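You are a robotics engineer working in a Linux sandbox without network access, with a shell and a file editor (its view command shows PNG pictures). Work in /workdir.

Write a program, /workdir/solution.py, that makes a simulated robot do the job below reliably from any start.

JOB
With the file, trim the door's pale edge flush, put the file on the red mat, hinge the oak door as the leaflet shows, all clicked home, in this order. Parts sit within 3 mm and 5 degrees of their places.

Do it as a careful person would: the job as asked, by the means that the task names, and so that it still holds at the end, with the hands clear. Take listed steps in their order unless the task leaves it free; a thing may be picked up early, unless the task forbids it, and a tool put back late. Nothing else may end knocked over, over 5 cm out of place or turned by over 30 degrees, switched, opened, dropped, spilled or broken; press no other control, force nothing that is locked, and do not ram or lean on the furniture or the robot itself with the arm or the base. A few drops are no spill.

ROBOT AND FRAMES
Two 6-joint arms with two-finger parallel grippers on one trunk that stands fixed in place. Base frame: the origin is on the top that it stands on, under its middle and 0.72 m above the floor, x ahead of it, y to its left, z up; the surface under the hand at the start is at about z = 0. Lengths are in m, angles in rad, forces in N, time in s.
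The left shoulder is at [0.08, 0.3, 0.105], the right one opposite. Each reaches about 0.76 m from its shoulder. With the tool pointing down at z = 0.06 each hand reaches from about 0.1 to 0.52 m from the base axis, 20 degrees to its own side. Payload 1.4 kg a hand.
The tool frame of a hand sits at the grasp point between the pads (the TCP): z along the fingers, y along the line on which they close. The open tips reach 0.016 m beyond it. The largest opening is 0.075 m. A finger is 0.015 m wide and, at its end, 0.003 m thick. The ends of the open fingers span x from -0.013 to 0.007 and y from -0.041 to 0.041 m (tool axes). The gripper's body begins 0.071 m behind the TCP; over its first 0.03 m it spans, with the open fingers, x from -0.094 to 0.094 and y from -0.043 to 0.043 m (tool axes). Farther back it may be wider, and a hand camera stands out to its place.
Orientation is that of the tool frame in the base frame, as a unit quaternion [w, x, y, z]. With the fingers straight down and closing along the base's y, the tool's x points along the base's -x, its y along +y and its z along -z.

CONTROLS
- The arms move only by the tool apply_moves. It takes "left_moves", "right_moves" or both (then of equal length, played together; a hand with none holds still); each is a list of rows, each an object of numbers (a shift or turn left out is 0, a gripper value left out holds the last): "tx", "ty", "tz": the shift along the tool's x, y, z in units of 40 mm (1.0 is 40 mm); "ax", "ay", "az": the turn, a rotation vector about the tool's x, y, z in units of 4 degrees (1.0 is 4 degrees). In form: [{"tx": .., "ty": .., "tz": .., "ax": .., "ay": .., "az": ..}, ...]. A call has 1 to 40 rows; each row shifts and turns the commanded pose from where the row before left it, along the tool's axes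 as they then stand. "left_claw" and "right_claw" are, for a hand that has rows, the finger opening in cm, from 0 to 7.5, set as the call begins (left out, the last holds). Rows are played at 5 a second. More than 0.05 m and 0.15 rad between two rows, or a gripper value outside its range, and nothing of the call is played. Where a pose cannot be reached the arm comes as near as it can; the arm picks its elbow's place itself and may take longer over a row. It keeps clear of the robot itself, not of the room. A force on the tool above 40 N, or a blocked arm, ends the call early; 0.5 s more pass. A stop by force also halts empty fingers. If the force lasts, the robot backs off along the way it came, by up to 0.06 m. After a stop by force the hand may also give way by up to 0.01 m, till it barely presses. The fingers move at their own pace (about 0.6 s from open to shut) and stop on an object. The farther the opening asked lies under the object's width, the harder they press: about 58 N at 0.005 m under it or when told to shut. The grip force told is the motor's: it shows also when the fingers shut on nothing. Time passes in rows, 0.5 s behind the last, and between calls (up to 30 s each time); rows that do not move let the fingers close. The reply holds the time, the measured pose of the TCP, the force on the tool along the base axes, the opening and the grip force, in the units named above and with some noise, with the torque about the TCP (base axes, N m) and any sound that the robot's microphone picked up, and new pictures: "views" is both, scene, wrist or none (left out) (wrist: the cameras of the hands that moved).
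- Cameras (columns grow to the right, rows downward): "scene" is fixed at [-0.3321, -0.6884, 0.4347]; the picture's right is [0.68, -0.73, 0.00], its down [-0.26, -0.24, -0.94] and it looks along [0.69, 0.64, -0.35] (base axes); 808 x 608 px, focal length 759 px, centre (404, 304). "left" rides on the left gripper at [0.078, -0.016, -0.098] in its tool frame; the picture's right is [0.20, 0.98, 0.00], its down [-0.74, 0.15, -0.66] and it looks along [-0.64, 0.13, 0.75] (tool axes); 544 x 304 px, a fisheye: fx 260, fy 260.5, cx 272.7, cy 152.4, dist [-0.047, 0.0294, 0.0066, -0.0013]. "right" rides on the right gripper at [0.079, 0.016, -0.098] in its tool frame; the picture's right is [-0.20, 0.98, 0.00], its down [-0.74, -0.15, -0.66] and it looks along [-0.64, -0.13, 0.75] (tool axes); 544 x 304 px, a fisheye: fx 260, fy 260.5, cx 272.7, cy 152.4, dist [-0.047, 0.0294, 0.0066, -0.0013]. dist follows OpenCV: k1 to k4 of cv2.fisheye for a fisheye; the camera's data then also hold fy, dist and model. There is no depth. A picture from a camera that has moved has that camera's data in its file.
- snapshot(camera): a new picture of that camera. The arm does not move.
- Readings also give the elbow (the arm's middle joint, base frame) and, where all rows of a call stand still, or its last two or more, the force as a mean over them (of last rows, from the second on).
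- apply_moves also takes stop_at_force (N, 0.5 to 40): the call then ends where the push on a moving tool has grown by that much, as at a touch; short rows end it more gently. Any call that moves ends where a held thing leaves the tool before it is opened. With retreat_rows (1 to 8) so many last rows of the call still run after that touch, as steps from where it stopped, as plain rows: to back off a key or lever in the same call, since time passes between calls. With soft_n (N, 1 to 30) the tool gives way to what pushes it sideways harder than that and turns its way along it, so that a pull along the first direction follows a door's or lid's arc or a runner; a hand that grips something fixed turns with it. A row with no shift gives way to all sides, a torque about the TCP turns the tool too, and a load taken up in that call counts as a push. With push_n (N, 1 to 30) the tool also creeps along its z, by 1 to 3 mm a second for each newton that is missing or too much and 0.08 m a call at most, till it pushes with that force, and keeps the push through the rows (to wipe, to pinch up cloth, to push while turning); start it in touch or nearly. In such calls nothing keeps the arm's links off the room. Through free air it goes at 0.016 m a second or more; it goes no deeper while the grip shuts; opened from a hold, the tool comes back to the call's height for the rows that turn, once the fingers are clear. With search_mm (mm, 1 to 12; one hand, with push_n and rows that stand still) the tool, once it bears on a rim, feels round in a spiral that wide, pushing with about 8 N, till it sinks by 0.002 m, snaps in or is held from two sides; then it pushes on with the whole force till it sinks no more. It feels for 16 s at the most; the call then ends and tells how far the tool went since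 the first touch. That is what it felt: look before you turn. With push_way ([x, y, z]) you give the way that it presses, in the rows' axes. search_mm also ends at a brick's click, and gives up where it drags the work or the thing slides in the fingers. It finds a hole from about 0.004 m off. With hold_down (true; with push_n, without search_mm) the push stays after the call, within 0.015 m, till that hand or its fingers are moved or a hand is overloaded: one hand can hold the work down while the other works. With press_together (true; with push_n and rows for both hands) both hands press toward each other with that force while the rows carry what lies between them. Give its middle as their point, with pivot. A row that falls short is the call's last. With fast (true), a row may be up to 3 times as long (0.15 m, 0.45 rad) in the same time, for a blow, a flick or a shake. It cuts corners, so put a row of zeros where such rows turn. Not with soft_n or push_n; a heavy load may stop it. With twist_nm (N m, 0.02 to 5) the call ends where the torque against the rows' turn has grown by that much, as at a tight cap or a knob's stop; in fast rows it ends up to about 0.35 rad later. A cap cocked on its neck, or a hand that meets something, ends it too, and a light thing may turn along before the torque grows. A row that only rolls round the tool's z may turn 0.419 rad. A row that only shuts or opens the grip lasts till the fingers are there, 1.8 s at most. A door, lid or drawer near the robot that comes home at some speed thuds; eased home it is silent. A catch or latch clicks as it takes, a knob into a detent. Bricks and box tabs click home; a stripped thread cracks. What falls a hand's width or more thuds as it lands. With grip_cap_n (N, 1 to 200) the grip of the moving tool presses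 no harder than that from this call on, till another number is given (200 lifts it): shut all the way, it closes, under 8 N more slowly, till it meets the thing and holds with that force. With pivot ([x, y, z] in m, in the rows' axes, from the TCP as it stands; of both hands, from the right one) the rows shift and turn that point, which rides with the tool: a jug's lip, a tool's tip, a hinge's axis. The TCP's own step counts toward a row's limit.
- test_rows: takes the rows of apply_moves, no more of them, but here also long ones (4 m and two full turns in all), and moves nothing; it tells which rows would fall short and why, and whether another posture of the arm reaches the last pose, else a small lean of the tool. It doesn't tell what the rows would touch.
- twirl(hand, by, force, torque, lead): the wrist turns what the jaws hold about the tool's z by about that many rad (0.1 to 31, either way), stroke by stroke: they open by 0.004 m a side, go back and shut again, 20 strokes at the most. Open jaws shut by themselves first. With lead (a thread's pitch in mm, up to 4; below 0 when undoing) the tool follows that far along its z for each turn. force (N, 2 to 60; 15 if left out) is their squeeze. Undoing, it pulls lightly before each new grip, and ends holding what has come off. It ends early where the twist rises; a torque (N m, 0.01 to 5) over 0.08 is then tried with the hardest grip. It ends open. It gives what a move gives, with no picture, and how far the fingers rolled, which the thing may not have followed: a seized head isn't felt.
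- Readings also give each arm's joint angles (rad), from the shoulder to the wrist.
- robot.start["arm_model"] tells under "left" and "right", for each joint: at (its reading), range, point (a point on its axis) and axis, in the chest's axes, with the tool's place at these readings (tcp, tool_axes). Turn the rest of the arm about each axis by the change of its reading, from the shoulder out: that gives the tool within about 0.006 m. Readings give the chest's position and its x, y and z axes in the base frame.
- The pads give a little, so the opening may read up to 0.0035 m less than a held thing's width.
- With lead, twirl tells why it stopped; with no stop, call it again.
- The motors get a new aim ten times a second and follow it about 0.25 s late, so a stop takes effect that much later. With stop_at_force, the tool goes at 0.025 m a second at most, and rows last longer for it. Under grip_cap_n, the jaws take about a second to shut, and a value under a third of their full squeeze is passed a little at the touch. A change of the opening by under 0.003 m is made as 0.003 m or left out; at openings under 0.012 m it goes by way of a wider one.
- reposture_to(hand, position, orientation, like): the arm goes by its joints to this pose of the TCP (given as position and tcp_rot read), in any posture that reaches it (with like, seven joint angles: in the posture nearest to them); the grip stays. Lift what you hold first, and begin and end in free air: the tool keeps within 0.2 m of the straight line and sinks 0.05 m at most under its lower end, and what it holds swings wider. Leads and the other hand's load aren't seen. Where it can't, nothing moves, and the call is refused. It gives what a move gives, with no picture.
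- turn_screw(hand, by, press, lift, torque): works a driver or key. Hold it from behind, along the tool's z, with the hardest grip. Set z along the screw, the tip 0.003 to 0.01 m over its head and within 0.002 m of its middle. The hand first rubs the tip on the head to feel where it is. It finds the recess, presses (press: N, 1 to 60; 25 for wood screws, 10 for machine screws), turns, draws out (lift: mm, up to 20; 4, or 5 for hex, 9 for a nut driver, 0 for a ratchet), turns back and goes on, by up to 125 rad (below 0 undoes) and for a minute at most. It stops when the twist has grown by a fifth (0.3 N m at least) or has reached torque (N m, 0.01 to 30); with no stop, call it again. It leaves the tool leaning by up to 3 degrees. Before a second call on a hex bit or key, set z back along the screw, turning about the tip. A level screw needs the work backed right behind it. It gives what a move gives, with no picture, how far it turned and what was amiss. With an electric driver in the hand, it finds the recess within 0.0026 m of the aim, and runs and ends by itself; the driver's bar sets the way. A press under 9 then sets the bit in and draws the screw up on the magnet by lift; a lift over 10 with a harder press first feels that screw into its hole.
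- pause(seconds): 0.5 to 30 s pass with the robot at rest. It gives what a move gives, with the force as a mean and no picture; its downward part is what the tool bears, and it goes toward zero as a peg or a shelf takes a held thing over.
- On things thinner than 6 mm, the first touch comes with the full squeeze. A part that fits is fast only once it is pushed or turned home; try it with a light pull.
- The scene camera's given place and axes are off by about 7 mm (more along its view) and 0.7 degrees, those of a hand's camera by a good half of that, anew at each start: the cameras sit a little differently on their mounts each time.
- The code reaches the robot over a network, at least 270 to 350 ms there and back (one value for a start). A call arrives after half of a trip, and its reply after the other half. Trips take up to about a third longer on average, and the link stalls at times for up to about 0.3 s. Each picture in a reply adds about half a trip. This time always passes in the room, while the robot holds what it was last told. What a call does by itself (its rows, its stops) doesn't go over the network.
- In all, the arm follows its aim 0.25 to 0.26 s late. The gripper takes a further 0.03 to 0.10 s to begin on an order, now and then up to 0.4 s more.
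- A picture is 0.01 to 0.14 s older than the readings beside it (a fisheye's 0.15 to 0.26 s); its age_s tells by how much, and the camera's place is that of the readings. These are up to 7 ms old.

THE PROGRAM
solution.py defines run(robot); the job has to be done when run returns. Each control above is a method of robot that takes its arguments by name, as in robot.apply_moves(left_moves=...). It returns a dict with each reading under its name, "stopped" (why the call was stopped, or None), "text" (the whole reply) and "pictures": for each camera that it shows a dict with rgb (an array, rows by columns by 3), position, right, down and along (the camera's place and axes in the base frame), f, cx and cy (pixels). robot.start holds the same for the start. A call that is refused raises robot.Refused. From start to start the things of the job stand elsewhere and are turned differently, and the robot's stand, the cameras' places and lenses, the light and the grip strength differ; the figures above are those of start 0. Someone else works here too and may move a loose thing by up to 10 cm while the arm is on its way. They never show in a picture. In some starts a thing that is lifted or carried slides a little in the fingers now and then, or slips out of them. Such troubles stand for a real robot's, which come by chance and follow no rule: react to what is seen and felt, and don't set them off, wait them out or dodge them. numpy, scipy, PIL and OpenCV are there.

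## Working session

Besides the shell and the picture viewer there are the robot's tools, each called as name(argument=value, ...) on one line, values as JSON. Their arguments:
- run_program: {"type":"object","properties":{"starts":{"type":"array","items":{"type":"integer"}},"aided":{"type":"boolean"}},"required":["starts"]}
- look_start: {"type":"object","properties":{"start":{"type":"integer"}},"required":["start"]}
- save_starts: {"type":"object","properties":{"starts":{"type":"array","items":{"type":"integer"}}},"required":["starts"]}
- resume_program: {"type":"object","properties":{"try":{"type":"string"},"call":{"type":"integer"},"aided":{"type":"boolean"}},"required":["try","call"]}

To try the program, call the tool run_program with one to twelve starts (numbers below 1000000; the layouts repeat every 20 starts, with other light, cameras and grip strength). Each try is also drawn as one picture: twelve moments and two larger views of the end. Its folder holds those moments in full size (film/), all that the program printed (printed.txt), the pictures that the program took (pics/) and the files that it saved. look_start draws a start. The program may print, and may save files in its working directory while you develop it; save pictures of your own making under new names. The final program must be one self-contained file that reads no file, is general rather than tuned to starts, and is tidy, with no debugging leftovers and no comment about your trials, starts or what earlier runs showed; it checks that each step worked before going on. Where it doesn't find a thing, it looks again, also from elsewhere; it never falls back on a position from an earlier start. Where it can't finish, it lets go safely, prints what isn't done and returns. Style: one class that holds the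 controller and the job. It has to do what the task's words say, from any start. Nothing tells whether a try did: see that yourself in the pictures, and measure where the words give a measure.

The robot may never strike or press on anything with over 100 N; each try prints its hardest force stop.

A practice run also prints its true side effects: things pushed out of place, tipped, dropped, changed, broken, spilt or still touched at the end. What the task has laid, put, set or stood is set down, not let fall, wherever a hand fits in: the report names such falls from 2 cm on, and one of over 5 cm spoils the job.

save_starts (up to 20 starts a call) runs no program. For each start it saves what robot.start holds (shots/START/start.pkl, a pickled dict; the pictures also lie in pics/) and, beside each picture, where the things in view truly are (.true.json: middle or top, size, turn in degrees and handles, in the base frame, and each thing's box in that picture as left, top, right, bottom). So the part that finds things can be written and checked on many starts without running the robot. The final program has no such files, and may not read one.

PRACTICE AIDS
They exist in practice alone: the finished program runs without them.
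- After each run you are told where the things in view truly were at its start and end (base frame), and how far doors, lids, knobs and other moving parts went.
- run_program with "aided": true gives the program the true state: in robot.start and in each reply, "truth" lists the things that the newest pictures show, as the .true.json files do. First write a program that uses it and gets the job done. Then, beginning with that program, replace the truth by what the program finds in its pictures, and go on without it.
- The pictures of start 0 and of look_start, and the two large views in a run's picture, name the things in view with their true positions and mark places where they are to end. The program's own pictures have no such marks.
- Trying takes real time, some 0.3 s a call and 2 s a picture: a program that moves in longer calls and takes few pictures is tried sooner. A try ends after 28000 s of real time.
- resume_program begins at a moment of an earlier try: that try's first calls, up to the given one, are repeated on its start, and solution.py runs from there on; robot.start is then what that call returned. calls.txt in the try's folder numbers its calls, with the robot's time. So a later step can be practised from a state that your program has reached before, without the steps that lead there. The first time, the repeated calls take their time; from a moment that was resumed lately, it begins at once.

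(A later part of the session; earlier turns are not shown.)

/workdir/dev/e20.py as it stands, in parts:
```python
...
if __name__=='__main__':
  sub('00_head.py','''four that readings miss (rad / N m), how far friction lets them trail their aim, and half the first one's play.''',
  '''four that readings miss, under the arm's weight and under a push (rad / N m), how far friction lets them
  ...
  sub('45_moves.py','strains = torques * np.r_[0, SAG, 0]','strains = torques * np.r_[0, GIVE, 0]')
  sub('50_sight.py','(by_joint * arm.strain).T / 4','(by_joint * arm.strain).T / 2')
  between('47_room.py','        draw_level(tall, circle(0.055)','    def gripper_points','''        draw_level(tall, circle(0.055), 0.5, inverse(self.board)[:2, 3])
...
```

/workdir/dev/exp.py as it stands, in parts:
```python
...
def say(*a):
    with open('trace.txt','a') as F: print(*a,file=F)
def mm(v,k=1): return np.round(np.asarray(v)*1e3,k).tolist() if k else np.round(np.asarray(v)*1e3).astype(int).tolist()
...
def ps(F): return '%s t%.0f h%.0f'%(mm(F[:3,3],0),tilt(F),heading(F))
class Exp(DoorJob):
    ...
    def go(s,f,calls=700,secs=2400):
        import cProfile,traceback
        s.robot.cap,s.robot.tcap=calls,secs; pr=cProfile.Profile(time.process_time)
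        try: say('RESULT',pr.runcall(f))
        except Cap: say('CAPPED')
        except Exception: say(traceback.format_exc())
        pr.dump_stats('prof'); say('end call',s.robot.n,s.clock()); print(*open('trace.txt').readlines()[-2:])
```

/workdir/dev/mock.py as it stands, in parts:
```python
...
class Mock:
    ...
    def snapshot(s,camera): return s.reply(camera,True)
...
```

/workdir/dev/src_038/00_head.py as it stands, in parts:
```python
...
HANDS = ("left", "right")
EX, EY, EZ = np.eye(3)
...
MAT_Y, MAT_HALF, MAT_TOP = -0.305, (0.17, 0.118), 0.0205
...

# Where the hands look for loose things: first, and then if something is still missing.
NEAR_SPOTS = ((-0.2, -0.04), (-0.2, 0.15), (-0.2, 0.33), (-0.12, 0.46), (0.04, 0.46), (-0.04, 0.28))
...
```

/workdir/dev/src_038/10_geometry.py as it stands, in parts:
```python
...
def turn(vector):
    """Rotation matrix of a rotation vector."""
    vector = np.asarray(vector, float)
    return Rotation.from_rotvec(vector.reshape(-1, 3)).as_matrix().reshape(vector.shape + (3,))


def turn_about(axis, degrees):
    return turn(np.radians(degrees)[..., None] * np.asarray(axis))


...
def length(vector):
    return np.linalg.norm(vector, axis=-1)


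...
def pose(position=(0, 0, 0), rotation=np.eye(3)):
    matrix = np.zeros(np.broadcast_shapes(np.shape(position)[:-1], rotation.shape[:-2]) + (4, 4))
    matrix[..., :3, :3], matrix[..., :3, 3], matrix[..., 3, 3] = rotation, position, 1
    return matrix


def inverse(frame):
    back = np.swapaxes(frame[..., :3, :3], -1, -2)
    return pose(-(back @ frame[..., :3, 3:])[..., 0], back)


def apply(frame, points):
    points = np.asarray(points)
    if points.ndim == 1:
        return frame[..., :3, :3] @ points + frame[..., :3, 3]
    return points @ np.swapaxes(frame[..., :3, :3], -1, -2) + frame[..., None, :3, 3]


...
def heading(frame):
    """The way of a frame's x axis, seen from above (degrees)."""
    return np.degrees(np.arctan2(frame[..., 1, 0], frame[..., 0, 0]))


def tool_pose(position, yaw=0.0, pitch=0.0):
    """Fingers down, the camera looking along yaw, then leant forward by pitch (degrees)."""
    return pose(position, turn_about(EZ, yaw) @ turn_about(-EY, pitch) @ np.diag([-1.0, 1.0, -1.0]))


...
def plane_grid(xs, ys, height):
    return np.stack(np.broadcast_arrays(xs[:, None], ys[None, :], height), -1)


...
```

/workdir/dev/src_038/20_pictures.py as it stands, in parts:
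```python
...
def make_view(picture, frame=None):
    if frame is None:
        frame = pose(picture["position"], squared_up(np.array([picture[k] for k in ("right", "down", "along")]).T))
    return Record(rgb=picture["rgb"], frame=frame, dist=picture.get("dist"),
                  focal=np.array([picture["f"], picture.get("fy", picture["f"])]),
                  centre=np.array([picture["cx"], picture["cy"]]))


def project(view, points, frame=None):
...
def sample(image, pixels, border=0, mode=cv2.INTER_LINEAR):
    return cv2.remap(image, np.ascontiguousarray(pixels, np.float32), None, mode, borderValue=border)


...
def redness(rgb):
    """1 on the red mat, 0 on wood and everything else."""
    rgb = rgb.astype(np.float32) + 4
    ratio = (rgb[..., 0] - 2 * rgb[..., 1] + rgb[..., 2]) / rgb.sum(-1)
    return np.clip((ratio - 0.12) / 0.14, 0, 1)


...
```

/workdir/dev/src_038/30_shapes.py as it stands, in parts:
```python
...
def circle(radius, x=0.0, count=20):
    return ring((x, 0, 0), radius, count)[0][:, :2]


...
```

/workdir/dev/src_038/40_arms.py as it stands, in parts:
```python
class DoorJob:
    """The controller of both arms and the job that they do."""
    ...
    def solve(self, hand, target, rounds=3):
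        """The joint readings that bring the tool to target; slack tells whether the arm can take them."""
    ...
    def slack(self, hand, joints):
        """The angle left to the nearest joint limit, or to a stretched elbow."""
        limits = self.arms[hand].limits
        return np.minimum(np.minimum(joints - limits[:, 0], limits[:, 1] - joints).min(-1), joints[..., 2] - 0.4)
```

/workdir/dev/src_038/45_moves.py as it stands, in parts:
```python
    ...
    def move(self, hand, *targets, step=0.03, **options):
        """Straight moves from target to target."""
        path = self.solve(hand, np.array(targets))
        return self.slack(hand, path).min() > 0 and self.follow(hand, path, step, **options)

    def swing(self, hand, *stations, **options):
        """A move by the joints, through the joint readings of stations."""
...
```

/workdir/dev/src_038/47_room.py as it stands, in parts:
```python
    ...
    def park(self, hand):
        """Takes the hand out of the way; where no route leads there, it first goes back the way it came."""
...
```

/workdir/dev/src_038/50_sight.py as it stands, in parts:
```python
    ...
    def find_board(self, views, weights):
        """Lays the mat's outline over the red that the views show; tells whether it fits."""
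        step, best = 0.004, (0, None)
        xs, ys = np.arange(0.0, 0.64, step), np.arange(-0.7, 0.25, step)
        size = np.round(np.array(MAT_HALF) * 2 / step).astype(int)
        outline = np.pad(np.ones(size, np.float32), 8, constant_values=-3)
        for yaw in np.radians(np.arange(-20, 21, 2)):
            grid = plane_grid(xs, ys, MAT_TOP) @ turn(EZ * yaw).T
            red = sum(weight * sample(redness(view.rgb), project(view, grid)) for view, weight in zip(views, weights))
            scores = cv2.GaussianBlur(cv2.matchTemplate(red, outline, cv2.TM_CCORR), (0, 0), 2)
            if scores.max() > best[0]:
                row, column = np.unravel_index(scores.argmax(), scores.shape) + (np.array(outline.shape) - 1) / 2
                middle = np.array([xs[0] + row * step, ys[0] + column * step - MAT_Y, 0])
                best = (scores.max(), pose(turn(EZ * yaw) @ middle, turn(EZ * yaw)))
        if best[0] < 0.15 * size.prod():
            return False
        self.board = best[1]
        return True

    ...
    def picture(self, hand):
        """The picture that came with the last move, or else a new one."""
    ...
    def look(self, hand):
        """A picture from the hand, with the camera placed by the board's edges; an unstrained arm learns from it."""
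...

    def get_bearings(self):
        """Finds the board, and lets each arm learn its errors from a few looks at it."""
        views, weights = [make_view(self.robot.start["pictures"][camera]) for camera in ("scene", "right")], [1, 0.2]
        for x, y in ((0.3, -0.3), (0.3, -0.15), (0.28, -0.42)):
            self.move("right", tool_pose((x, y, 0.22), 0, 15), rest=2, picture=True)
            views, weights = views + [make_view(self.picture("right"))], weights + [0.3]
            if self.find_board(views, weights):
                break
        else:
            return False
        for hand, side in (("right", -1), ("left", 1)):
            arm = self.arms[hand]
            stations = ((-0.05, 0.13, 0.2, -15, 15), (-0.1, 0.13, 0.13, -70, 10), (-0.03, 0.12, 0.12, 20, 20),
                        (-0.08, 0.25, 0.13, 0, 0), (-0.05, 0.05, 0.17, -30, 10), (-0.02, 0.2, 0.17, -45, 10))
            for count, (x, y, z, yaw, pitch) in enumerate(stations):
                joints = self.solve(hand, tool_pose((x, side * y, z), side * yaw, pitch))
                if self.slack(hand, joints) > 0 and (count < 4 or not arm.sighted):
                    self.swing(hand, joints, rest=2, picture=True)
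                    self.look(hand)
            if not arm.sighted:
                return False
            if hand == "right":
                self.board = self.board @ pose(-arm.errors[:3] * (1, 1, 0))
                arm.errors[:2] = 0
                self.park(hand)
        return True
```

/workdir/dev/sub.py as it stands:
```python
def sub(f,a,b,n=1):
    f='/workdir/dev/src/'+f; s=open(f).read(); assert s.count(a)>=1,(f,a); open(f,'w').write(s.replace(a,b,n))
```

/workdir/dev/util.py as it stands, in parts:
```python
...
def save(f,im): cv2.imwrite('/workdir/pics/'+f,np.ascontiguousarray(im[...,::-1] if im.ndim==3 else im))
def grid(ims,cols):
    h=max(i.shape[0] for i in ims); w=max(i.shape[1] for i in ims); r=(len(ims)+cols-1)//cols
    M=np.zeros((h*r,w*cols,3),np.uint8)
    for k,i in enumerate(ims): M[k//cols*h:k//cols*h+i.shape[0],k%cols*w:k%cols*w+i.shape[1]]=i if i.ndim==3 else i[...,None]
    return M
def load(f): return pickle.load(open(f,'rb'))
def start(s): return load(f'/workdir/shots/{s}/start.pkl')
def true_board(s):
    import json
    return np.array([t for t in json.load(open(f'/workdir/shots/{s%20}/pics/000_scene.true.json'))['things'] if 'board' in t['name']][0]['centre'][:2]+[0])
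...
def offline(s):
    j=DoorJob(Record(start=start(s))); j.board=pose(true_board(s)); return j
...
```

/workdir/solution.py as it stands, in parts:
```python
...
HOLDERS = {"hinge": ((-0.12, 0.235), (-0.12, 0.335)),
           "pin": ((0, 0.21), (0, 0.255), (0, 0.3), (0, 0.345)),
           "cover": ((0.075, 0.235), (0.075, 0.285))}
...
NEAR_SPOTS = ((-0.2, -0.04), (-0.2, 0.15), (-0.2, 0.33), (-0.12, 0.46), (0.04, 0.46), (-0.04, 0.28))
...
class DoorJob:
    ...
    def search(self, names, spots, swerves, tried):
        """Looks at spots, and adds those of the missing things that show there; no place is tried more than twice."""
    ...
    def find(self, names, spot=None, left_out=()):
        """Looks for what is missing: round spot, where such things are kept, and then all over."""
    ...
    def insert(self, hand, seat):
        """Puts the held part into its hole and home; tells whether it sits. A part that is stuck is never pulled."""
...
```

View /workdir/pics/a.png

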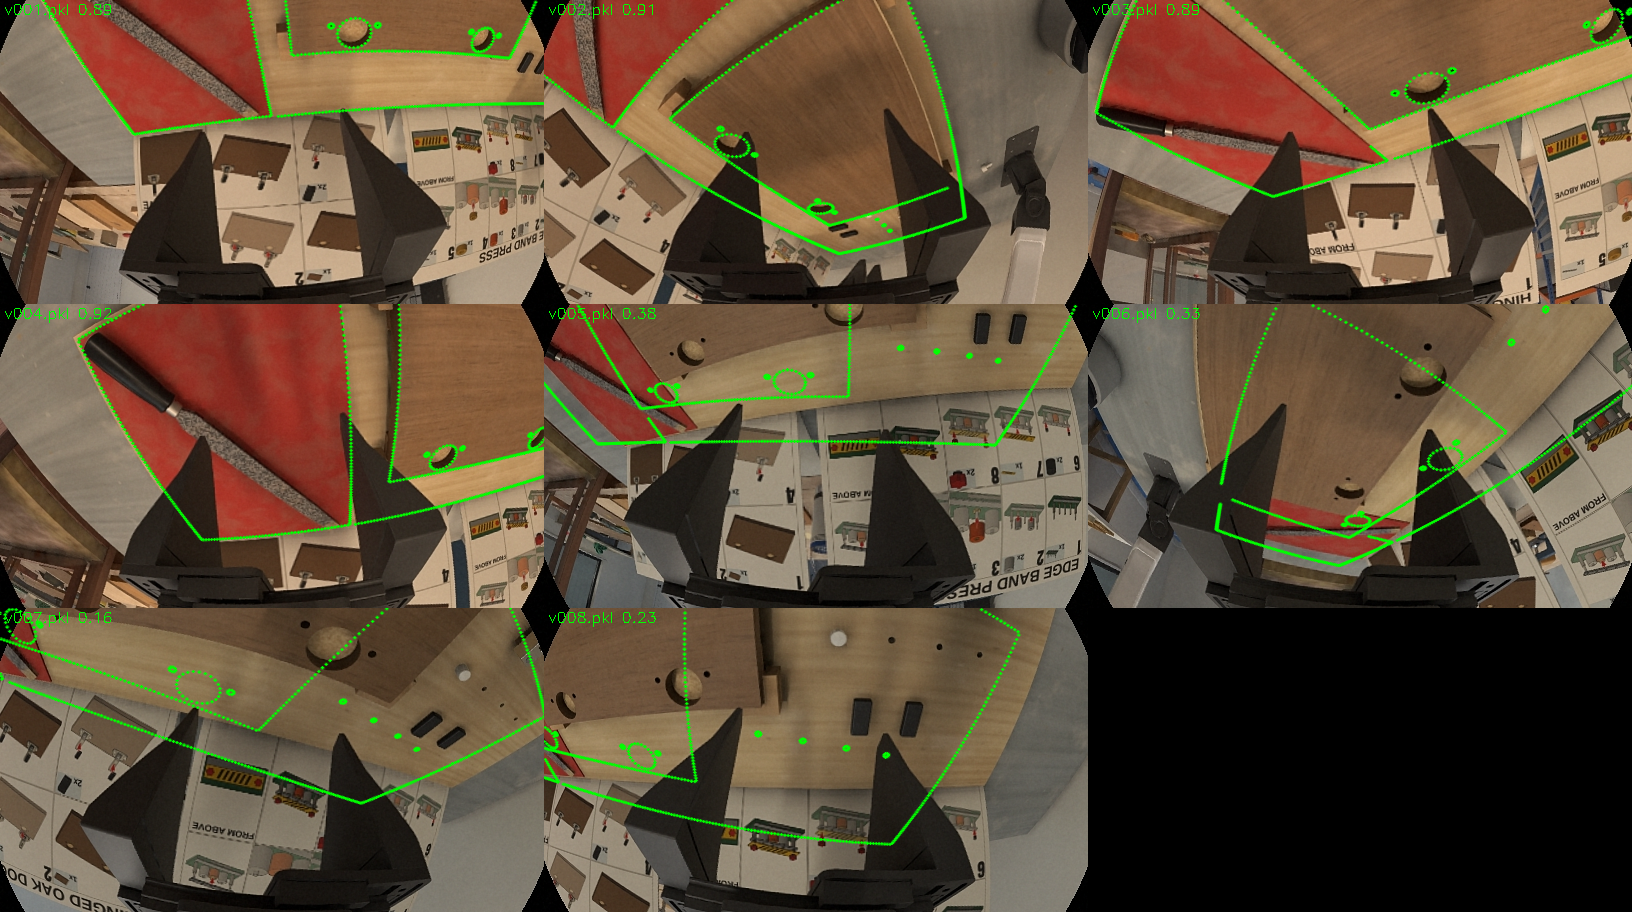

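```bash
cd /workdir/dev; cat > t115.py <<'E'
from util import *
import glob,json,sys,os
def pic(f):
    p=json.load(open(f[:-4]+'.json')); p['rgb']=cv2.imread(f)[...,::-1].copy(); return p
D={}
for d in sorted(glob.glob('/workdir/runs/0*_start*')):
    s=int(d.split('start')[1].split('_')[0])
    if all(os.path.exists(d+'/pics/'+f) for f in('000_scene.png','000_right.png','001_right.png')):
        p=json.load(open(d+'/pics/001_right.json'))
        if abs(p['position'][2]-.29)<.03 and abs(p['position'][0]-.2)<.03: D[s]=d
def views(s): return [make_view(pic(D[s]+'/pics/'+f)) for f in('000_scene.png','000_right.png','001_right.png')]
if __name__=='__main__':
    j=Record(); R=[]
    for s in D:
        ok=DoorJob.find_board(j,views(s),[1,.2,.3]); o=true_board(s)
        m=apply(j.board,np.array([0,MAT_Y,0]))-o-(0,MAT_Y,0)
        R.append((s,ok,heading(j.board),m[0]*1e3,m[1]*1e3))
    R=np.array(R); print(len(R),R[:,1].mean(),'sd',R[:,2:].std(0),'mean',R[:,2:].mean(0)); print(R[(abs(R[:,2])>3)|(length(R[:,3:])>22)])
    ims=[]
    for v in views(1004): ims+=[cv2.resize(v.rgb,(544,304)),cv2.resize(np.uint8(255*redness(v.rgb)),(544,304))]
    save('a.png',grid(ims,2))
E
OMP_NUM_THREADS=1 python -W ignore t115.py
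```

```text
111 1.0 sd [ 1.89 11.62  9.54] mean [ 0.52  0.04 -2.94]
[[ 100.      1.      4.     -3.44   -1.78]
 [  28.      1.      0.    -17.    -17.  ]
 [ 162.      1.      0.     35.     -7.  ]
 [ 167.      1.      0.     -7.    -23.  ]
 [ 177.      1.      0.     27.     -1.  ]
 [ 142.      1.     -2.    -16.06   16.56]
 [ 190.      1.      2.     25.46   -3.34]
 [  70.      1.      4.      4.07    0.6 ]
 [  71.      1.      4.     18.03    1.09]
 [  53.      1.      4.     11.8   -17.27]
 [  54.      1.      0.    -25.    -13.  ]
 [ 216.      1.     -4.     -7.23    1.1 ]
 [ 239.      1.      0.      7.    -25.  ]
 [ 248.      1.      0.     35.     -5.  ]
 [1004.      1.    -12.      9.24  -42.58]
 [1008.      1.      2.    -23.66   -1.18]
 [1011.      1.      2.    -39.51   -5.73]
 [1014.      1.     -2.      6.9    21.67]]
```

View /workdir/pics/a.png

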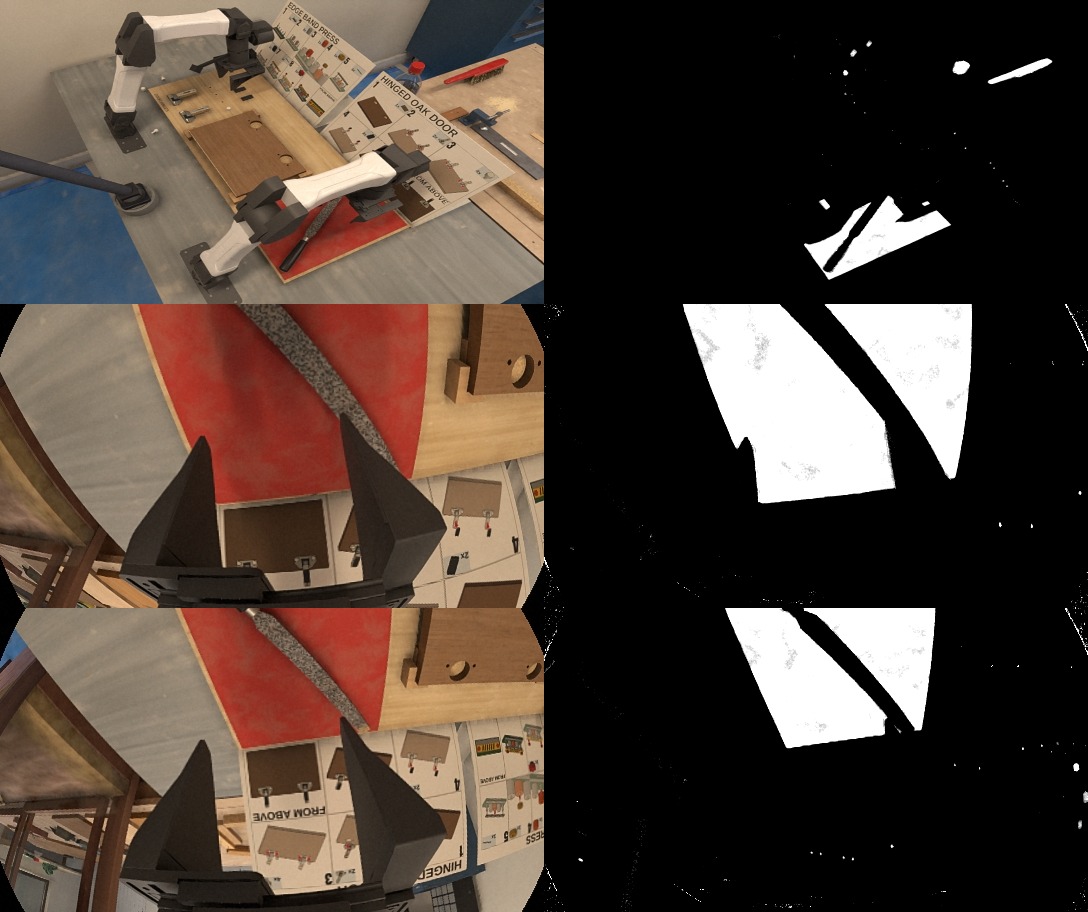

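```bash
cd /workdir/dev; cat > t116.py <<'E'
from t115 import *
def fb(views,weights,mode):
    step=0.004
    xs, ys = np.arange(0.0, 0.64, step), np.arange(-0.7, 0.25, step)
    size = np.round(np.array(MAT_HALF) * 2 / step).astype(int)
    outline = np.pad(np.ones(size, np.float32), 8, constant_values=-3)
    yaws=np.arange(-20,21,2.); grids=plane_grid(xs, ys, MAT_TOP) @ turn_about(EZ,-yaws)[:,None]
    S=np.array([[w*cv2.GaussianBlur(cv2.matchTemplate(sample(redness(v.rgb),project(v,g)),outline,cv2.TM_CCORR),(0,0),2) for v,w in zip(views,weights)] for g in grids])
    return yaws,S,xs,ys,outline,size
R={}
for s in D:
    yaws,S,xs,ys,outline,size=fb(views(s),[1,.2,.3],0); o=true_board(s)
    per=S.max((2,3)); tot=S.sum(1).max((1,2))
    for name,sc in (('sum',tot),('per',per.sum(1)),('scene',per[:,0]),('per+prior',per.sum(1)*(1-(yaws/60)**2)),('per+sum',per.sum(1)+tot),('sum+prior',tot*(1-(yaws/40)**2))):
        k=sc.argmax(); sco=S[k].sum(0)
        row,col=np.unravel_index(sco.argmax(),sco.shape)+(np.array(outline.shape)-1)/2
        m=turn_about(EZ,yaws[k])@np.array([xs[0]+row*.004,ys[0]+col*.004,0])-o-(0,MAT_Y,0)
        R.setdefault(name,[]).append((s,yaws[k],m[0]*1e3,m[1]*1e3,sco.max()/size.prod()))
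    if s==1004: print((per/size.prod()).T,tot/size.prod())
for n,r in R.items():
    r=np.array(r); print(n,'sd',r[:,1:4].std(0),'mean',r[:,1:].mean(0),'max',abs(r[:,1:4]).max(0),r[r[:,0]==1004])
E
OMP_NUM_THREADS=1 python -W ignore t116.py
```

```text
[[0.33 0.35 0.37 0.38 0.38 0.38 0.38 0.38 0.38 0.38 0.38 0.38 0.38 0.39 0.39 0.39 0.39 0.4  0.4  0.4  0.4 ]
 [0.04 0.05 0.05 0.06 0.07 0.08 0.08 0.08 0.09 0.09 0.09 0.09 0.09 0.09 0.09 0.09 0.08 0.08 0.08 0.08 0.08]
 [0.05 0.06 0.07 0.08 0.1  0.12 0.14 0.15 0.15 0.16 0.16 0.16 0.16 0.15 0.15 0.15 0.14 0.14 0.14 0.14 0.13]] [0.32 0.36 0.41 0.44 0.46 0.45 0.45 0.44 0.44 0.44 0.46 0.46 0.46 0.45 0.45 0.44 0.44 0.43 0.43 0.43 0.44]
sum sd [ 1.89 11.62  9.54] mean [ 0.52  0.04 -2.94  0.73] max [12.   39.51 42.58] [[1004.    -12.      9.24  -42.58    0.46]]
per sd [ 1.83 11.41  9.52] mean [ 1.17 -0.15 -2.94  0.73] max [ 8.   37.   32.66] [[1004.      2.     -6.6   -16.53    0.46]]
scene sd [ 5.86 12.04 17.31] mean [ 1.41  0.21 -2.52  0.72] max [20.   37.   92.24] [[1004.     20.     -3.24  -51.6     0.44]]
per+prior sd [ 1.24 11.46  8.99] mean [ 0.77 -0.11 -2.77  0.73] max [ 4.   37.   25.23] [[1004.      2.     -6.6   -16.53    0.46]]
per+sum sd [ 1.56 11.67  8.95] mean [ 0.86 -0.27 -2.96  0.73] max [ 8.   39.51 25.  ] [[1004.      2.     -6.6   -16.53    0.46]]
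sum+prior sd [ 1.01 11.64  8.72] mean [ 0.36 -0.05 -2.61  0.73] max [ 2.   39.51 25.  ] [[1004.      2.     -6.6   -16.53    0.46]]
```

```bash
cd /workdir/dev; cat > e61.py <<'E'
from e20 import *
sub('50_sight.py','''        """Lays the mat's outline over the red that the views show; tells whether it fits."""''','''        """Lays the mat's outline over the red that the views show, in doubt square to the robot; tells whether it fits."""''')
sub('50_sight.py','''cv2.TM_CCORR), (0, 0), 2)
''','''cv2.TM_CCORR), (0, 0), 2) * (1 - 2 * yaw ** 2)
''')
s=open('src/50_sight.py').read()
a=s.index('    def get_bearings')
s=s[:a]+'''    def calibrate(self, hand):
        """Lets an arm learn its errors from a few looks at the board; tells whether it saw the board."""
        arm, side = self.arms[hand], 1 if hand == "left" else -1
        for count, (x, y, z, yaw, pitch) in enumerate(FIRST_LOOKS):
            joints = self.solve(hand, tool_pose((x, side * y, z), side * yaw, pitch))
            if self.slack(hand, joints) > 0 and (count < 4 or not arm.sighted):
                self.swing(hand, joints, rest=2, picture=True)
                self.look(hand)
        return arm.sighted

    def get_bearings(self):
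        """Finds the board and calibrates the arms on it; what seems to shift or turn the right arm's base is the board's."""
        views, weights = [make_view(self.robot.start["pictures"][camera]) for camera in ("scene", "right")], [1, 0.2]
        for x, y, pitch in ((0.3, -0.3, 15), (0.27, -0.2, 5), (0.27, -0.4, 5)):
            self.move("right", inverse(self.board) @ tool_pose((x, y, 0.22), 0, pitch), rest=2, picture=True)
            views, weights = views + [make_view(self.picture("right"))], weights + [0.3]
            if self.find_board(views, weights) and self.calibrate("right"):
                break
        else:
            return False
        arm = self.arms["right"]
        shift, angle = arm.errors[:3] * (1, 1, 0), arm.errors[3] - np.clip(arm.errors[3], -0.04, 0.04)
        self.board = pose(arm.points[0], turn(-angle * arm.axes[0])) @ pose(-arm.points[0]) @ self.board @ pose(-shift)
        arm.errors[:4] -= np.r_[shift, angle]
        self.park("right")
        return self.calibrate("left") or self.calibrate("left")

'''
open('src/50_sight.py','w').write(s)
sub('00_head.py','''# Where the hands look for loose things: first''','''# Poses (x, y, z, yaw, pitch) from which the left hand first looks at the board; the right one mirrors them.
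FIRST_LOOKS = ((-0.05, 0.13, 0.2, -15, 15), (-0.1, 0.13, 0.13, -70, 10), (-0.03, 0.12, 0.12, 20, 20),
               (-0.08, 0.25, 0.13, 0, 0), (-0.05, 0.05, 0.17, -30, 10), (-0.02, 0.2, 0.17, -45, 10))

# Where the hands look for loose things: first''')
E
python e61.py; sh build.sh; python - <<'E'
from util import *
import glob
R=[]
for f in sorted(glob.glob('/workdir/runs/03[4-7]*/ck_hinge.pkl')):
    d=load(f); h=heading(d['board']); A=d['arms']
    R.append([int(f.split('start')[1].split('/')[0])%20,h]+[np.degrees(A[k].errors[3])*A[k].axes[0][2]-h for k in HANDS]+list(A['left'].errors[:2]*1e3))
R=np.array(R); print(R[np.argsort(R[:,0])][::2]); print(R.std(0))
j=offline(4); j.board=np.eye(4)
for x, y, pitch in ((0.3, -0.3, 15), (0.27, -0.2, 5), (0.27, -0.4, 5)): print(j.slack('right',j.solve('right',tool_pose((x,y,.22),0,pitch))))
E
```

```text
[[  0.     2.    -0.33   0.57 -14.46  -6.48]
 [  1.     0.    -0.17   0.2    7.54  -3.3 ]
 [  2.     0.    -0.12   0.33   7.75  -1.26]
 [  3.     0.    -0.36   0.36  23.02  -1.34]
 [  4.     2.     0.19   0.2  -27.4   -0.23]
 [  5.     0.     0.6    4.24 -20.69  19.06]
 [  7.    -2.     0.08   0.19  24.11   3.59]
 [  8.     0.    -0.21   0.26  -8.76  -1.97]
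 [ 10.     0.    -0.43   0.17   1.15  -4.32]
 [ 10.     4.    -0.47   0.33 -42.96  -2.37]
 [ 11.     0.     0.18   0.21  10.79  -0.34]
 [ 13.     0.    -0.59  -0.34  16.15   5.31]
 [ 14.     0.     0.22   1.    -1.72  -1.86]
 [ 14.     0.     0.24   1.23  -1.9   -1.85]
 [ 15.     2.     0.2    1.36 -29.73  -6.27]
 [ 17.    -2.     0.5    0.78  13.04   3.91]
 [ 17.    -2.     0.45   0.75  13.38   3.92]
 [ 19.     0.     0.07  -0.01  16.88   0.02]]
[ 5.88  1.69  0.45  0.79 21.13  4.67]
0.08454446446099895
-0.09009313169736122
-0.09016881100031893
```

```bash
cd /workdir/dev; python - <<'E'
from e20 import *
sub('50_sight.py','for x, y, pitch in ((0.3, -0.3, 15), (0.27, -0.2, 5), (0.27, -0.4, 5)):','for x, y in ((0.3, -0.3), (0.3, -0.18), (0.29, -0.4)):')
sub('50_sight.py','tool_pose((x, y, 0.22), 0, pitch)','tool_pose((x, y, 0.22), 0, 15)')
sub('50_sight.py','-0.04, 0.04)','-0.03, 0.03)')
E
sh build.sh; python - <<'E'
from util import *
j=offline(4); j.board=np.eye(4)
for x, y in ((0.3, -0.3), (0.3, -0.18), (0.29, -0.4)): print(j.slack('right',j.solve('right',tool_pose((x,y,.22),0,15))))
E
cat ../runs/038_start1011/calls.txt | awk 'NR%25==0' | tr '\n' ';'
```

```text
0.08454446446099895
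0.06454695352282491
0.06725152072446261
25 123.9 s apply_moves;50 268.4 s apply_moves;75 388.9 s apply_moves;100 475.4 s apply_moves;125 597.6 s apply_moves;150 719.2 s apply_moves;175 878.6 s apply_moves;200 1031.9 s apply_moves;225 1159.7 s apply_moves;250 1231.3 s apply_moves;275 1299.6 s apply_moves;300 1354.4 s apply_moves;325 1415.5 s apply_moves;350 1534.4 s apply_moves;375 1682.7 s apply_moves;400 1822.0 s apply_moves;
```

View /workdir/runs/038_start1011/film.png

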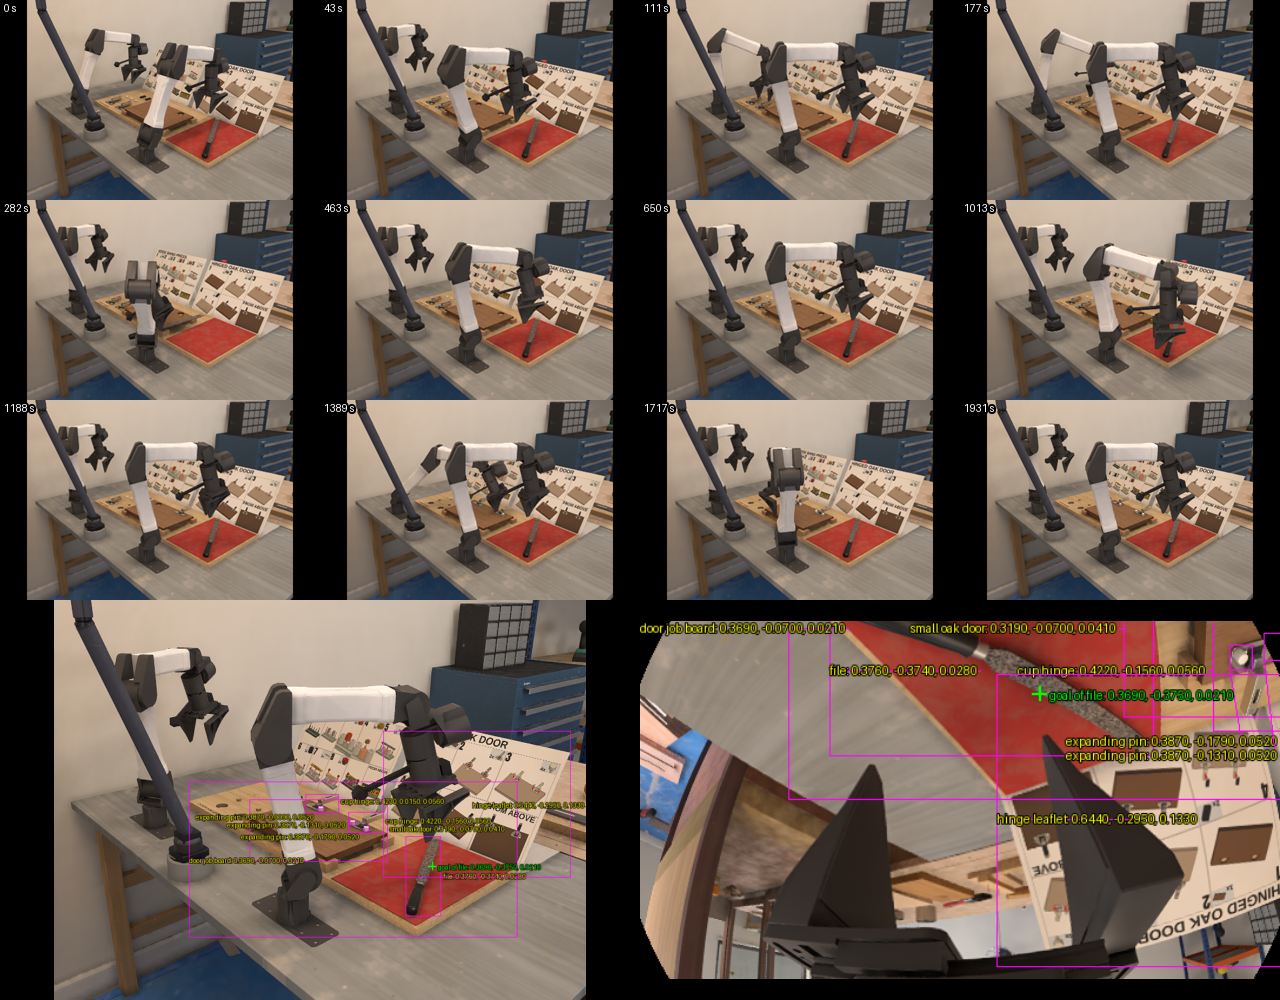

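```bash
cd /workdir/dev; cat > t117.py <<'E'
from util import *
import glob,json,sys
d='/workdir/runs/'+sys.argv[1]; P=np.array([float(x) for x in sys.argv[2].split(',')]); out=[]
for f in sorted(glob.glob(d+'/pics/*.png')):
    if 'scene' in f: continue
    p=json.load(open(f[:-4]+'.json')); p['rgb']=None; v=make_view(p); u=project(v,P); dist=length(P-v.frame[:3,3])
    if 40<u[0]<504 and 10<u[1]<200 and dist<float(sys.argv[3]): out.append((f,u,dist))
print([f.split('/')[-1][:5] for f,_,_ in out])
sel=[out[i] for i in np.unique(np.linspace(0,len(out)-1,12).astype(int))] if len(sys.argv)<5 else [o for o in out if o[0].split('/')[-1][:3] in sys.argv[4].split(',')]
ims=[]
for f,u,dist in sel:
    im=cv2.imread(f)[::-1,::-1,::-1].copy(); cv2.circle(im,(543-int(u[0]),303-int(u[1])),18,(0,255,0)); cv2.putText(im,f.split('/')[-1],(4,14),0,.5,(0,255,0)); ims.append(im)
save('a.png',grid(ims,3))
E
python t117.py 038_start1011 0.139,0.227,0.006 0.33
```

```text
['028_l', '038_l', '042_l', '044_l', '149_r', '174_r', '181_l', '188_l', '224_l', '233_l', '259_l', '395_l', '403_l', '404_l', '437_l', '446_l', '468_l']
```

View /workdir/pics/a.png

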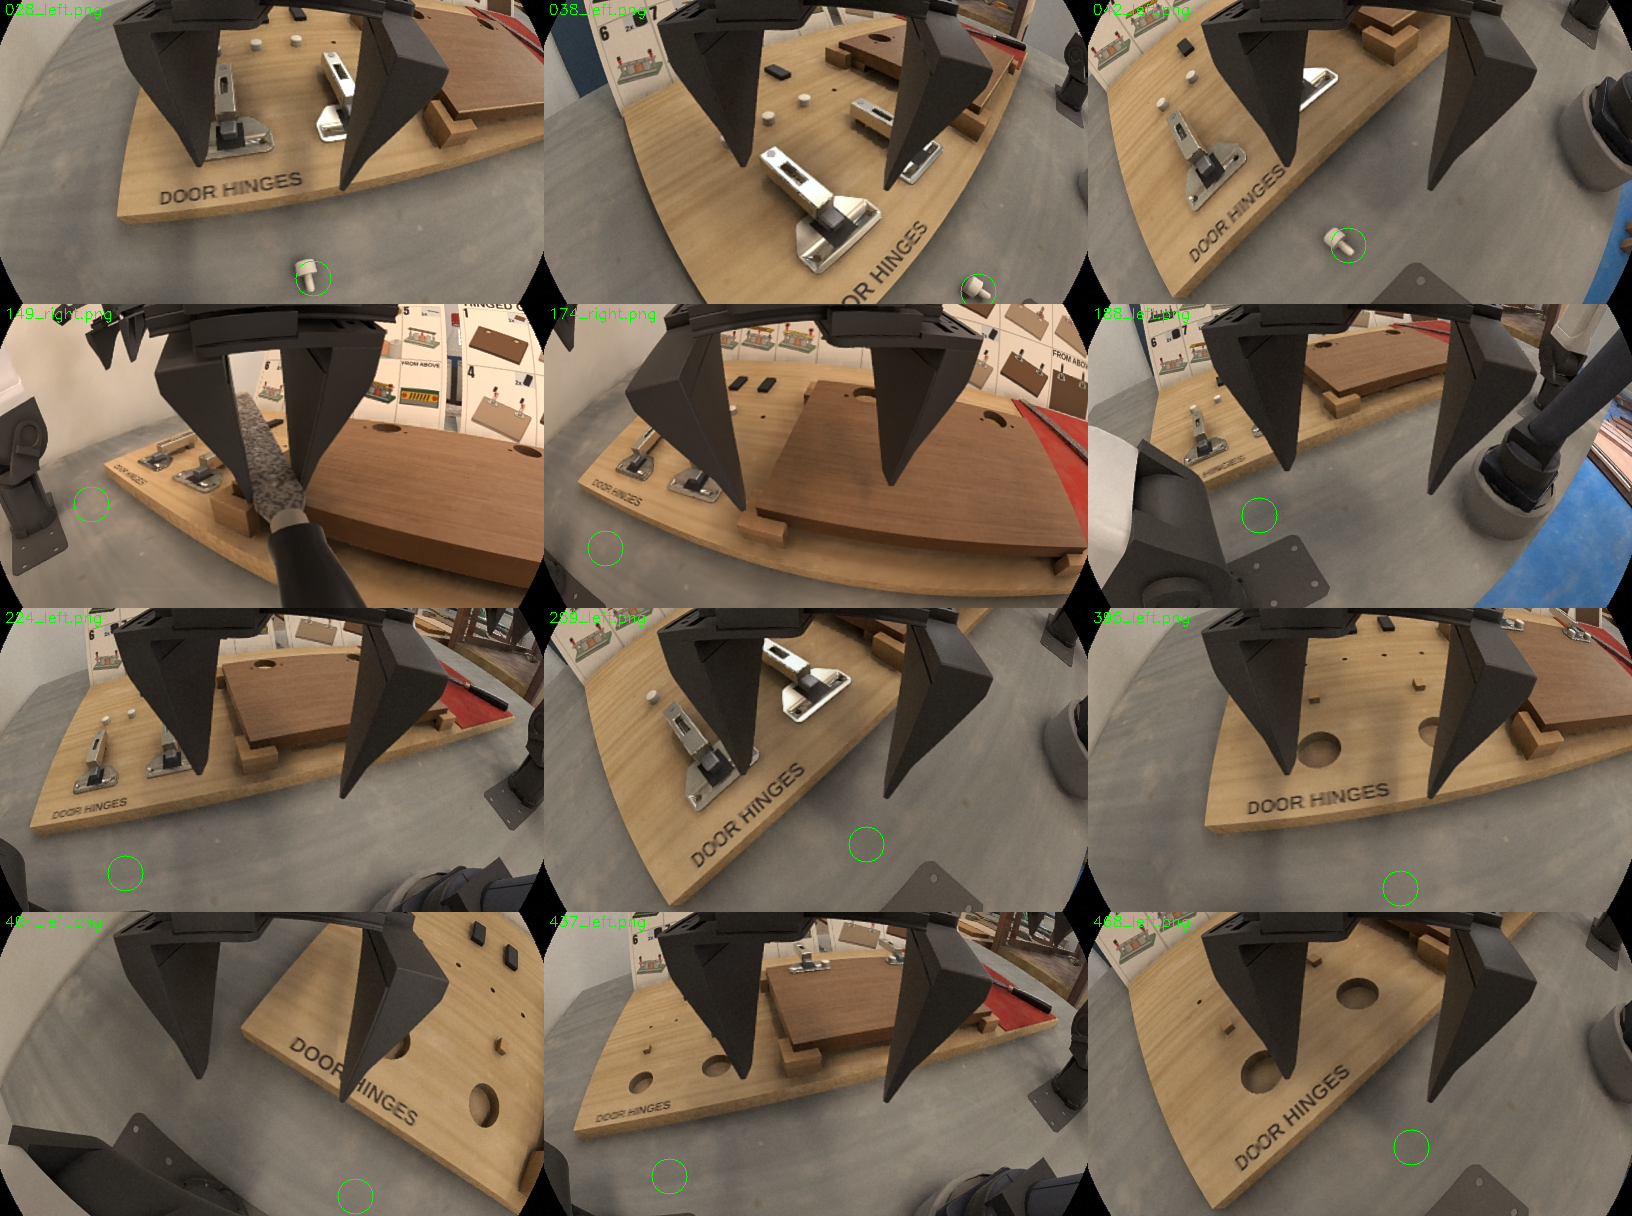

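```bash
cd /workdir/dev; ls ../runs/038_start1011/film; ls ../runs/038_start1011/pics/*.png | sed 's/.*\///' | sed -n 30,75p | tr '\n' ' '; python - <<'E'
from util import *
import glob
fs=sorted(glob.glob('/workdir/runs/038_start1011/film/*.png')); print([cv2.imread(f).shape for f in fs][:3])
ims=[cv2.imread(f)[...,::-1] for f in fs[:12]]
h,w=ims[0].shape[:2]
ims=[cv2.resize(i[int(.3*h):int(.75*h),:int(.5*w)],(544,360),interpolation=cv2.INTER_CUBIC) for i in ims[:9]]
save('a.png',grid(ims,3))
E
```

```text
00_0s.png
01_43s.png
02_111s.png
03_177s.png
04_282s.png
05_463s.png
06_650s.png
07_1013s.png
08_1188s.png
09_1389s.png
10_1717s.png
11_1931s.png
048_left.png 050_left.png 051_left.png 053_left.png 054_left.png 056_left.png 057_left.png 059_left.png 062_right.png 067_right.png 084_right.png 096_right.png 108_right.png 109_right.png 121_right.png 122_right.png 123_right.png 129_right.png 131_right.png 132_right.png 137_right.png 149_right.png 164_right.png 165_right.png 166_right.png 173_right.png 174_right.png 175_right.png 176_right.png 177_right.png 180_left.png 181_left.png 182_left.png 183_left.png 184_left.png 185_left.png 187_left.png 188_left.png 189_left.png 190_left.png 192_right.png 194_right.png 196_right.png 198_right.png 202_right.png 204_left.png [(400, 640, 3), (400, 640, 3), (400, 640, 3)]
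```

View /workdir/pics/a.png

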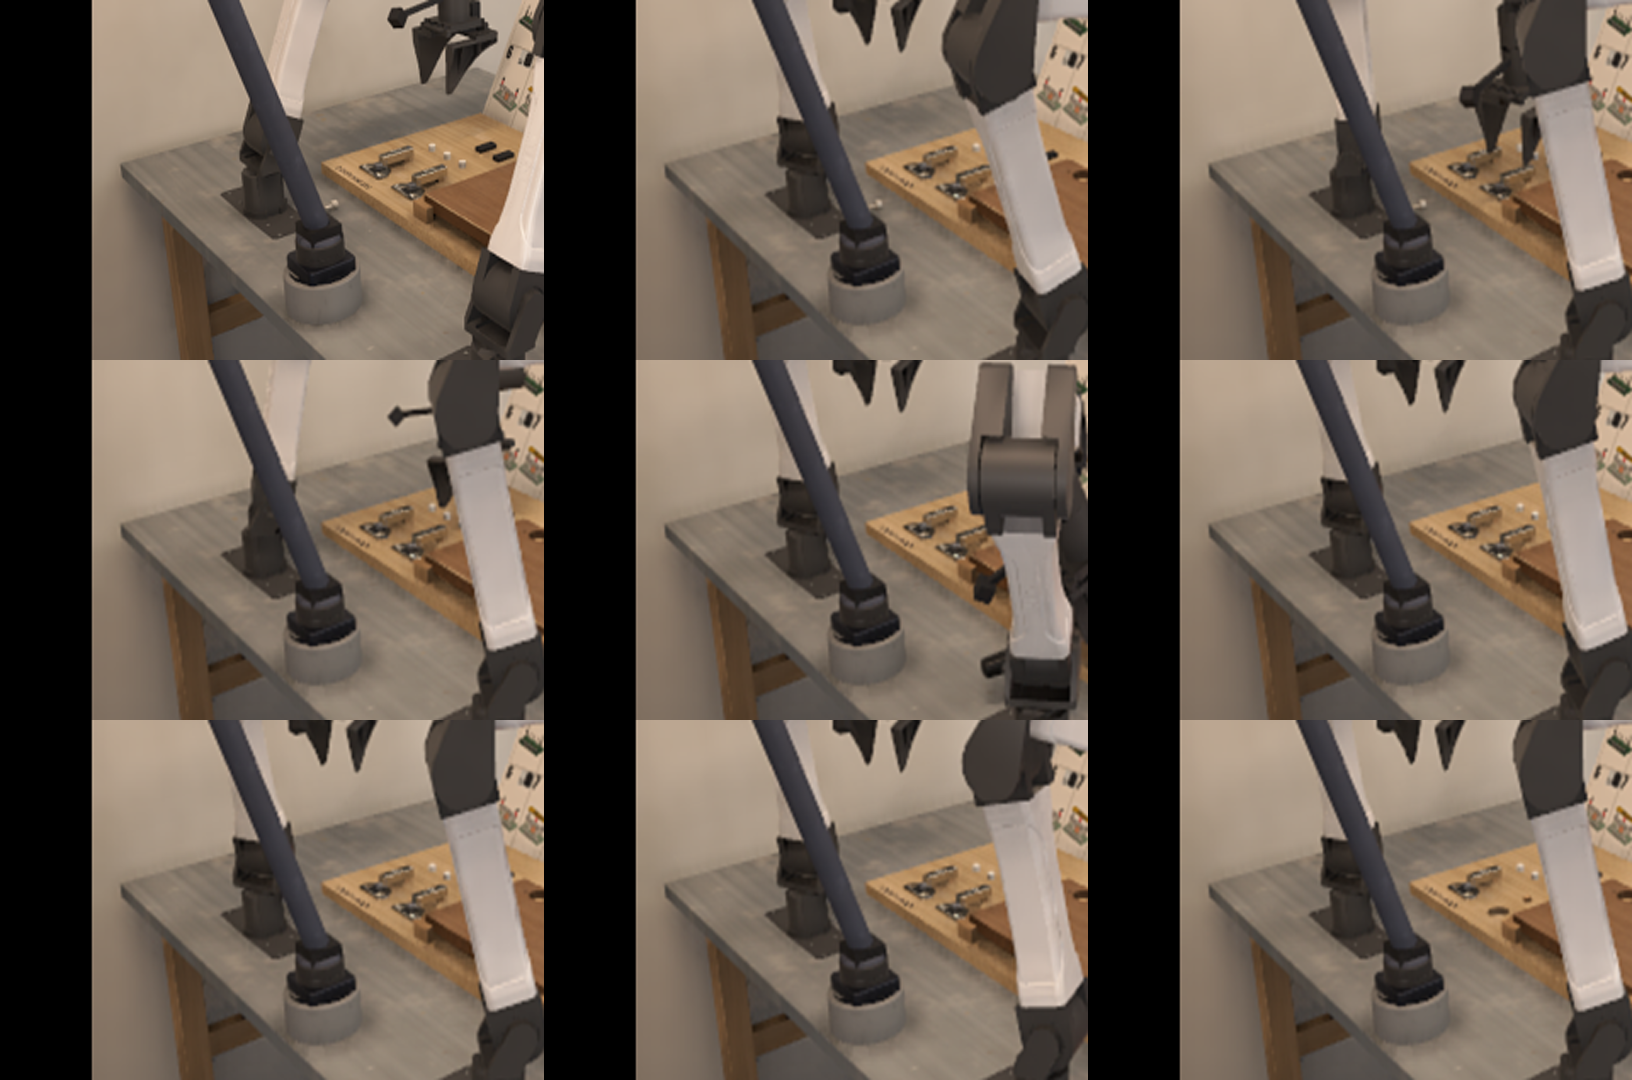

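```bash
cd /workdir; cat > dev/bear.py <<'E'
import sys, os; sys.path.insert(0,'/workdir/dev')
from exp import *
def run(robot):
    j=Exp(robot)
    def f():
        ok=j.get_bearings(); say('board',ps(j.board),mm(j.board[:3,3]-j.origin))
        if j.num==1011:
            j.find(["file"]); j.search(list(HOLDERS), NEAR_SPOTS, (0,), [])
            for h in ('scene','left','right'): j.robot.snapshot(camera=h)
        return ok
    j.go(f,1000,4500)
E
cp dev/bear.py solution.py
```

```text
(no output)
```

run_program(starts=[1004,1011], aided=true)

```text
start 1004: the program ran to its end; ended at 37 s after 10 calls; force stops 0; side effects: none; picture: runs/040_start1004/film.png
truly, at the start (base frame, m): file middle [0.369, -0.275, 0.028], turned 30.0 degrees; small oak door middle [0.319, 0.03, 0.041], turned -90.0 degrees; red mat top [0.369, -0.275, 0.021], turned -90.0 degrees; cup hinge middle [0.275, 0.265, 0.023], turned -90.0 degrees; cup hinge middle [0.275, 0.365, 0.023], turned -90.0 degrees; expanding pin middle [0.369, 0.24, 0.017], turned -90.0 degrees; expanding pin middle [0.259, 0.508, 0.006], turned 177.0 degrees; arm cover middle [0.444, 0.265, 0.019], turned -90.0 degrees; expanding pin middle [0.181, 0.47, 0.011], turned -90.0 degrees; expanding pin middle [0.136, 0.253, 0.006], turned 108.0 degrees; arm cover middle [0.444, 0.315, 0.019], turned -90.0 degrees; press leaflet middle [0.644, 0.255, 0.133], turned -90.0 degrees; hinge leaflet middle [0.644, -0.195, 0.133], turned -90.0 degrees; door job board middle [0.369, 0.03, 0.021], turned -90.0 degrees
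truly, at the end (base frame, m): file middle [0.369, -0.275, 0.028], turned 30.0 degrees; small oak door middle [0.319, 0.03, 0.041], turned -90.0 degrees; red mat top [0.369, -0.275, 0.021], turned -90.0 degrees; cup hinge middle [0.275, 0.265, 0.023], turned -90.0 degrees; cup hinge middle [0.275, 0.365, 0.023], turned -90.0 degrees; expanding pin middle [0.369, 0.24, 0.017], turned -90.0 degrees; expanding pin middle [0.259, 0.508, 0.006], turned 177.0 degrees; arm cover middle [0.444, 0.265, 0.019], turned -90.0 degrees; expanding pin middle [0.181, 0.47, 0.011], turned -90.0 degrees; expanding pin middle [0.136, 0.253, 0.006], turned 108.0 degrees; arm cover middle [0.444, 0.315, 0.019], turned -90.0 degrees; door job board middle [0.369, 0.03, 0.021], turned -90.0 degrees; press leaflet middle [0.644, 0.255, 0.133], turned -90.0 degrees; hinge leaflet middle [0.644, -0.195, 0.133], turned -90.0 degrees
RESULT True
 end call 10 real 42 wait 38 cpu 5

start 1011: the program ran to its end; ended at 239 s after 40 calls; force stops 0; side effects: none; picture: runs/040_start1011/film.png
truly, at the start (base frame, m): file middle [0.369, -0.375, 0.028], turned 30.0 degrees; small oak door middle [0.319, -0.07, 0.041], turned -90.0 degrees; red mat top [0.369, -0.375, 0.021], turned -90.0 degrees; cup hinge middle [0.275, 0.165, 0.023], turned -90.0 degrees; cup hinge middle [0.275, 0.265, 0.023], turned -90.0 degrees; expanding pin middle [0.139, 0.227, 0.006], turned -86.0 degrees; expanding pin middle [0.369, 0.185, 0.017], turned -90.0 degrees; arm cover middle [0.444, 0.165, 0.019], turned -90.0 degrees; expanding pin middle [0.369, 0.23, 0.017], turned -90.0 degrees; expanding pin middle [0.369, 0.275, 0.017], turned -90.0 degrees; arm cover middle [0.444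, 0.215, 0.019], turned -90.0 degrees; hinge leaflet middle [0.644, -0.295, 0.133], turned -90.0 degrees; door job board middle [0.369, -0.07, 0.021], turned -90.0 degrees; press leaflet middle [0.644, 0.155, 0.133], turned -90.0 degrees
truly, at the end (base frame, m): file middle [0.369, -0.375, 0.028], turned 30.0 degrees; small oak door middle [0.319, -0.07, 0.041], turned -90.0 degrees; red mat top [0.369, -0.375, 0.021], turned -90.0 degrees; cup hinge middle [0.275, 0.165, 0.023], turned -90.0 degrees; cup hinge middle [0.275, 0.265, 0.023], turned -90.0 degrees; expanding pin middle [0.139, 0.227, 0.006], turned -86.0 degrees; expanding pin middle [0.369, 0.185, 0.017], turned -90.0 degrees; arm cover middle [0.444, 0.165, 0.019], turned -90.0 degrees; expanding pin middle [0.369, 0.23, 0.017], turned -90.0 degrees; expanding pin middle [0.369, 0.275, 0.017], turned -90.0 degrees; arm cover middle [0.444, 0.215, 0.019], turned -90.0 degrees; press leaflet middle [0.644, 0.155, 0.133], turned -90.0 degrees; door job board middle [0.369, -0.07, 0.021], turned -90.0 degrees; hinge leaflet middle [0.644, -0.295, 0.133], turned -90.0 degrees
RESULT True
 end call 40 real 220 wait 157 cpu 64
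```

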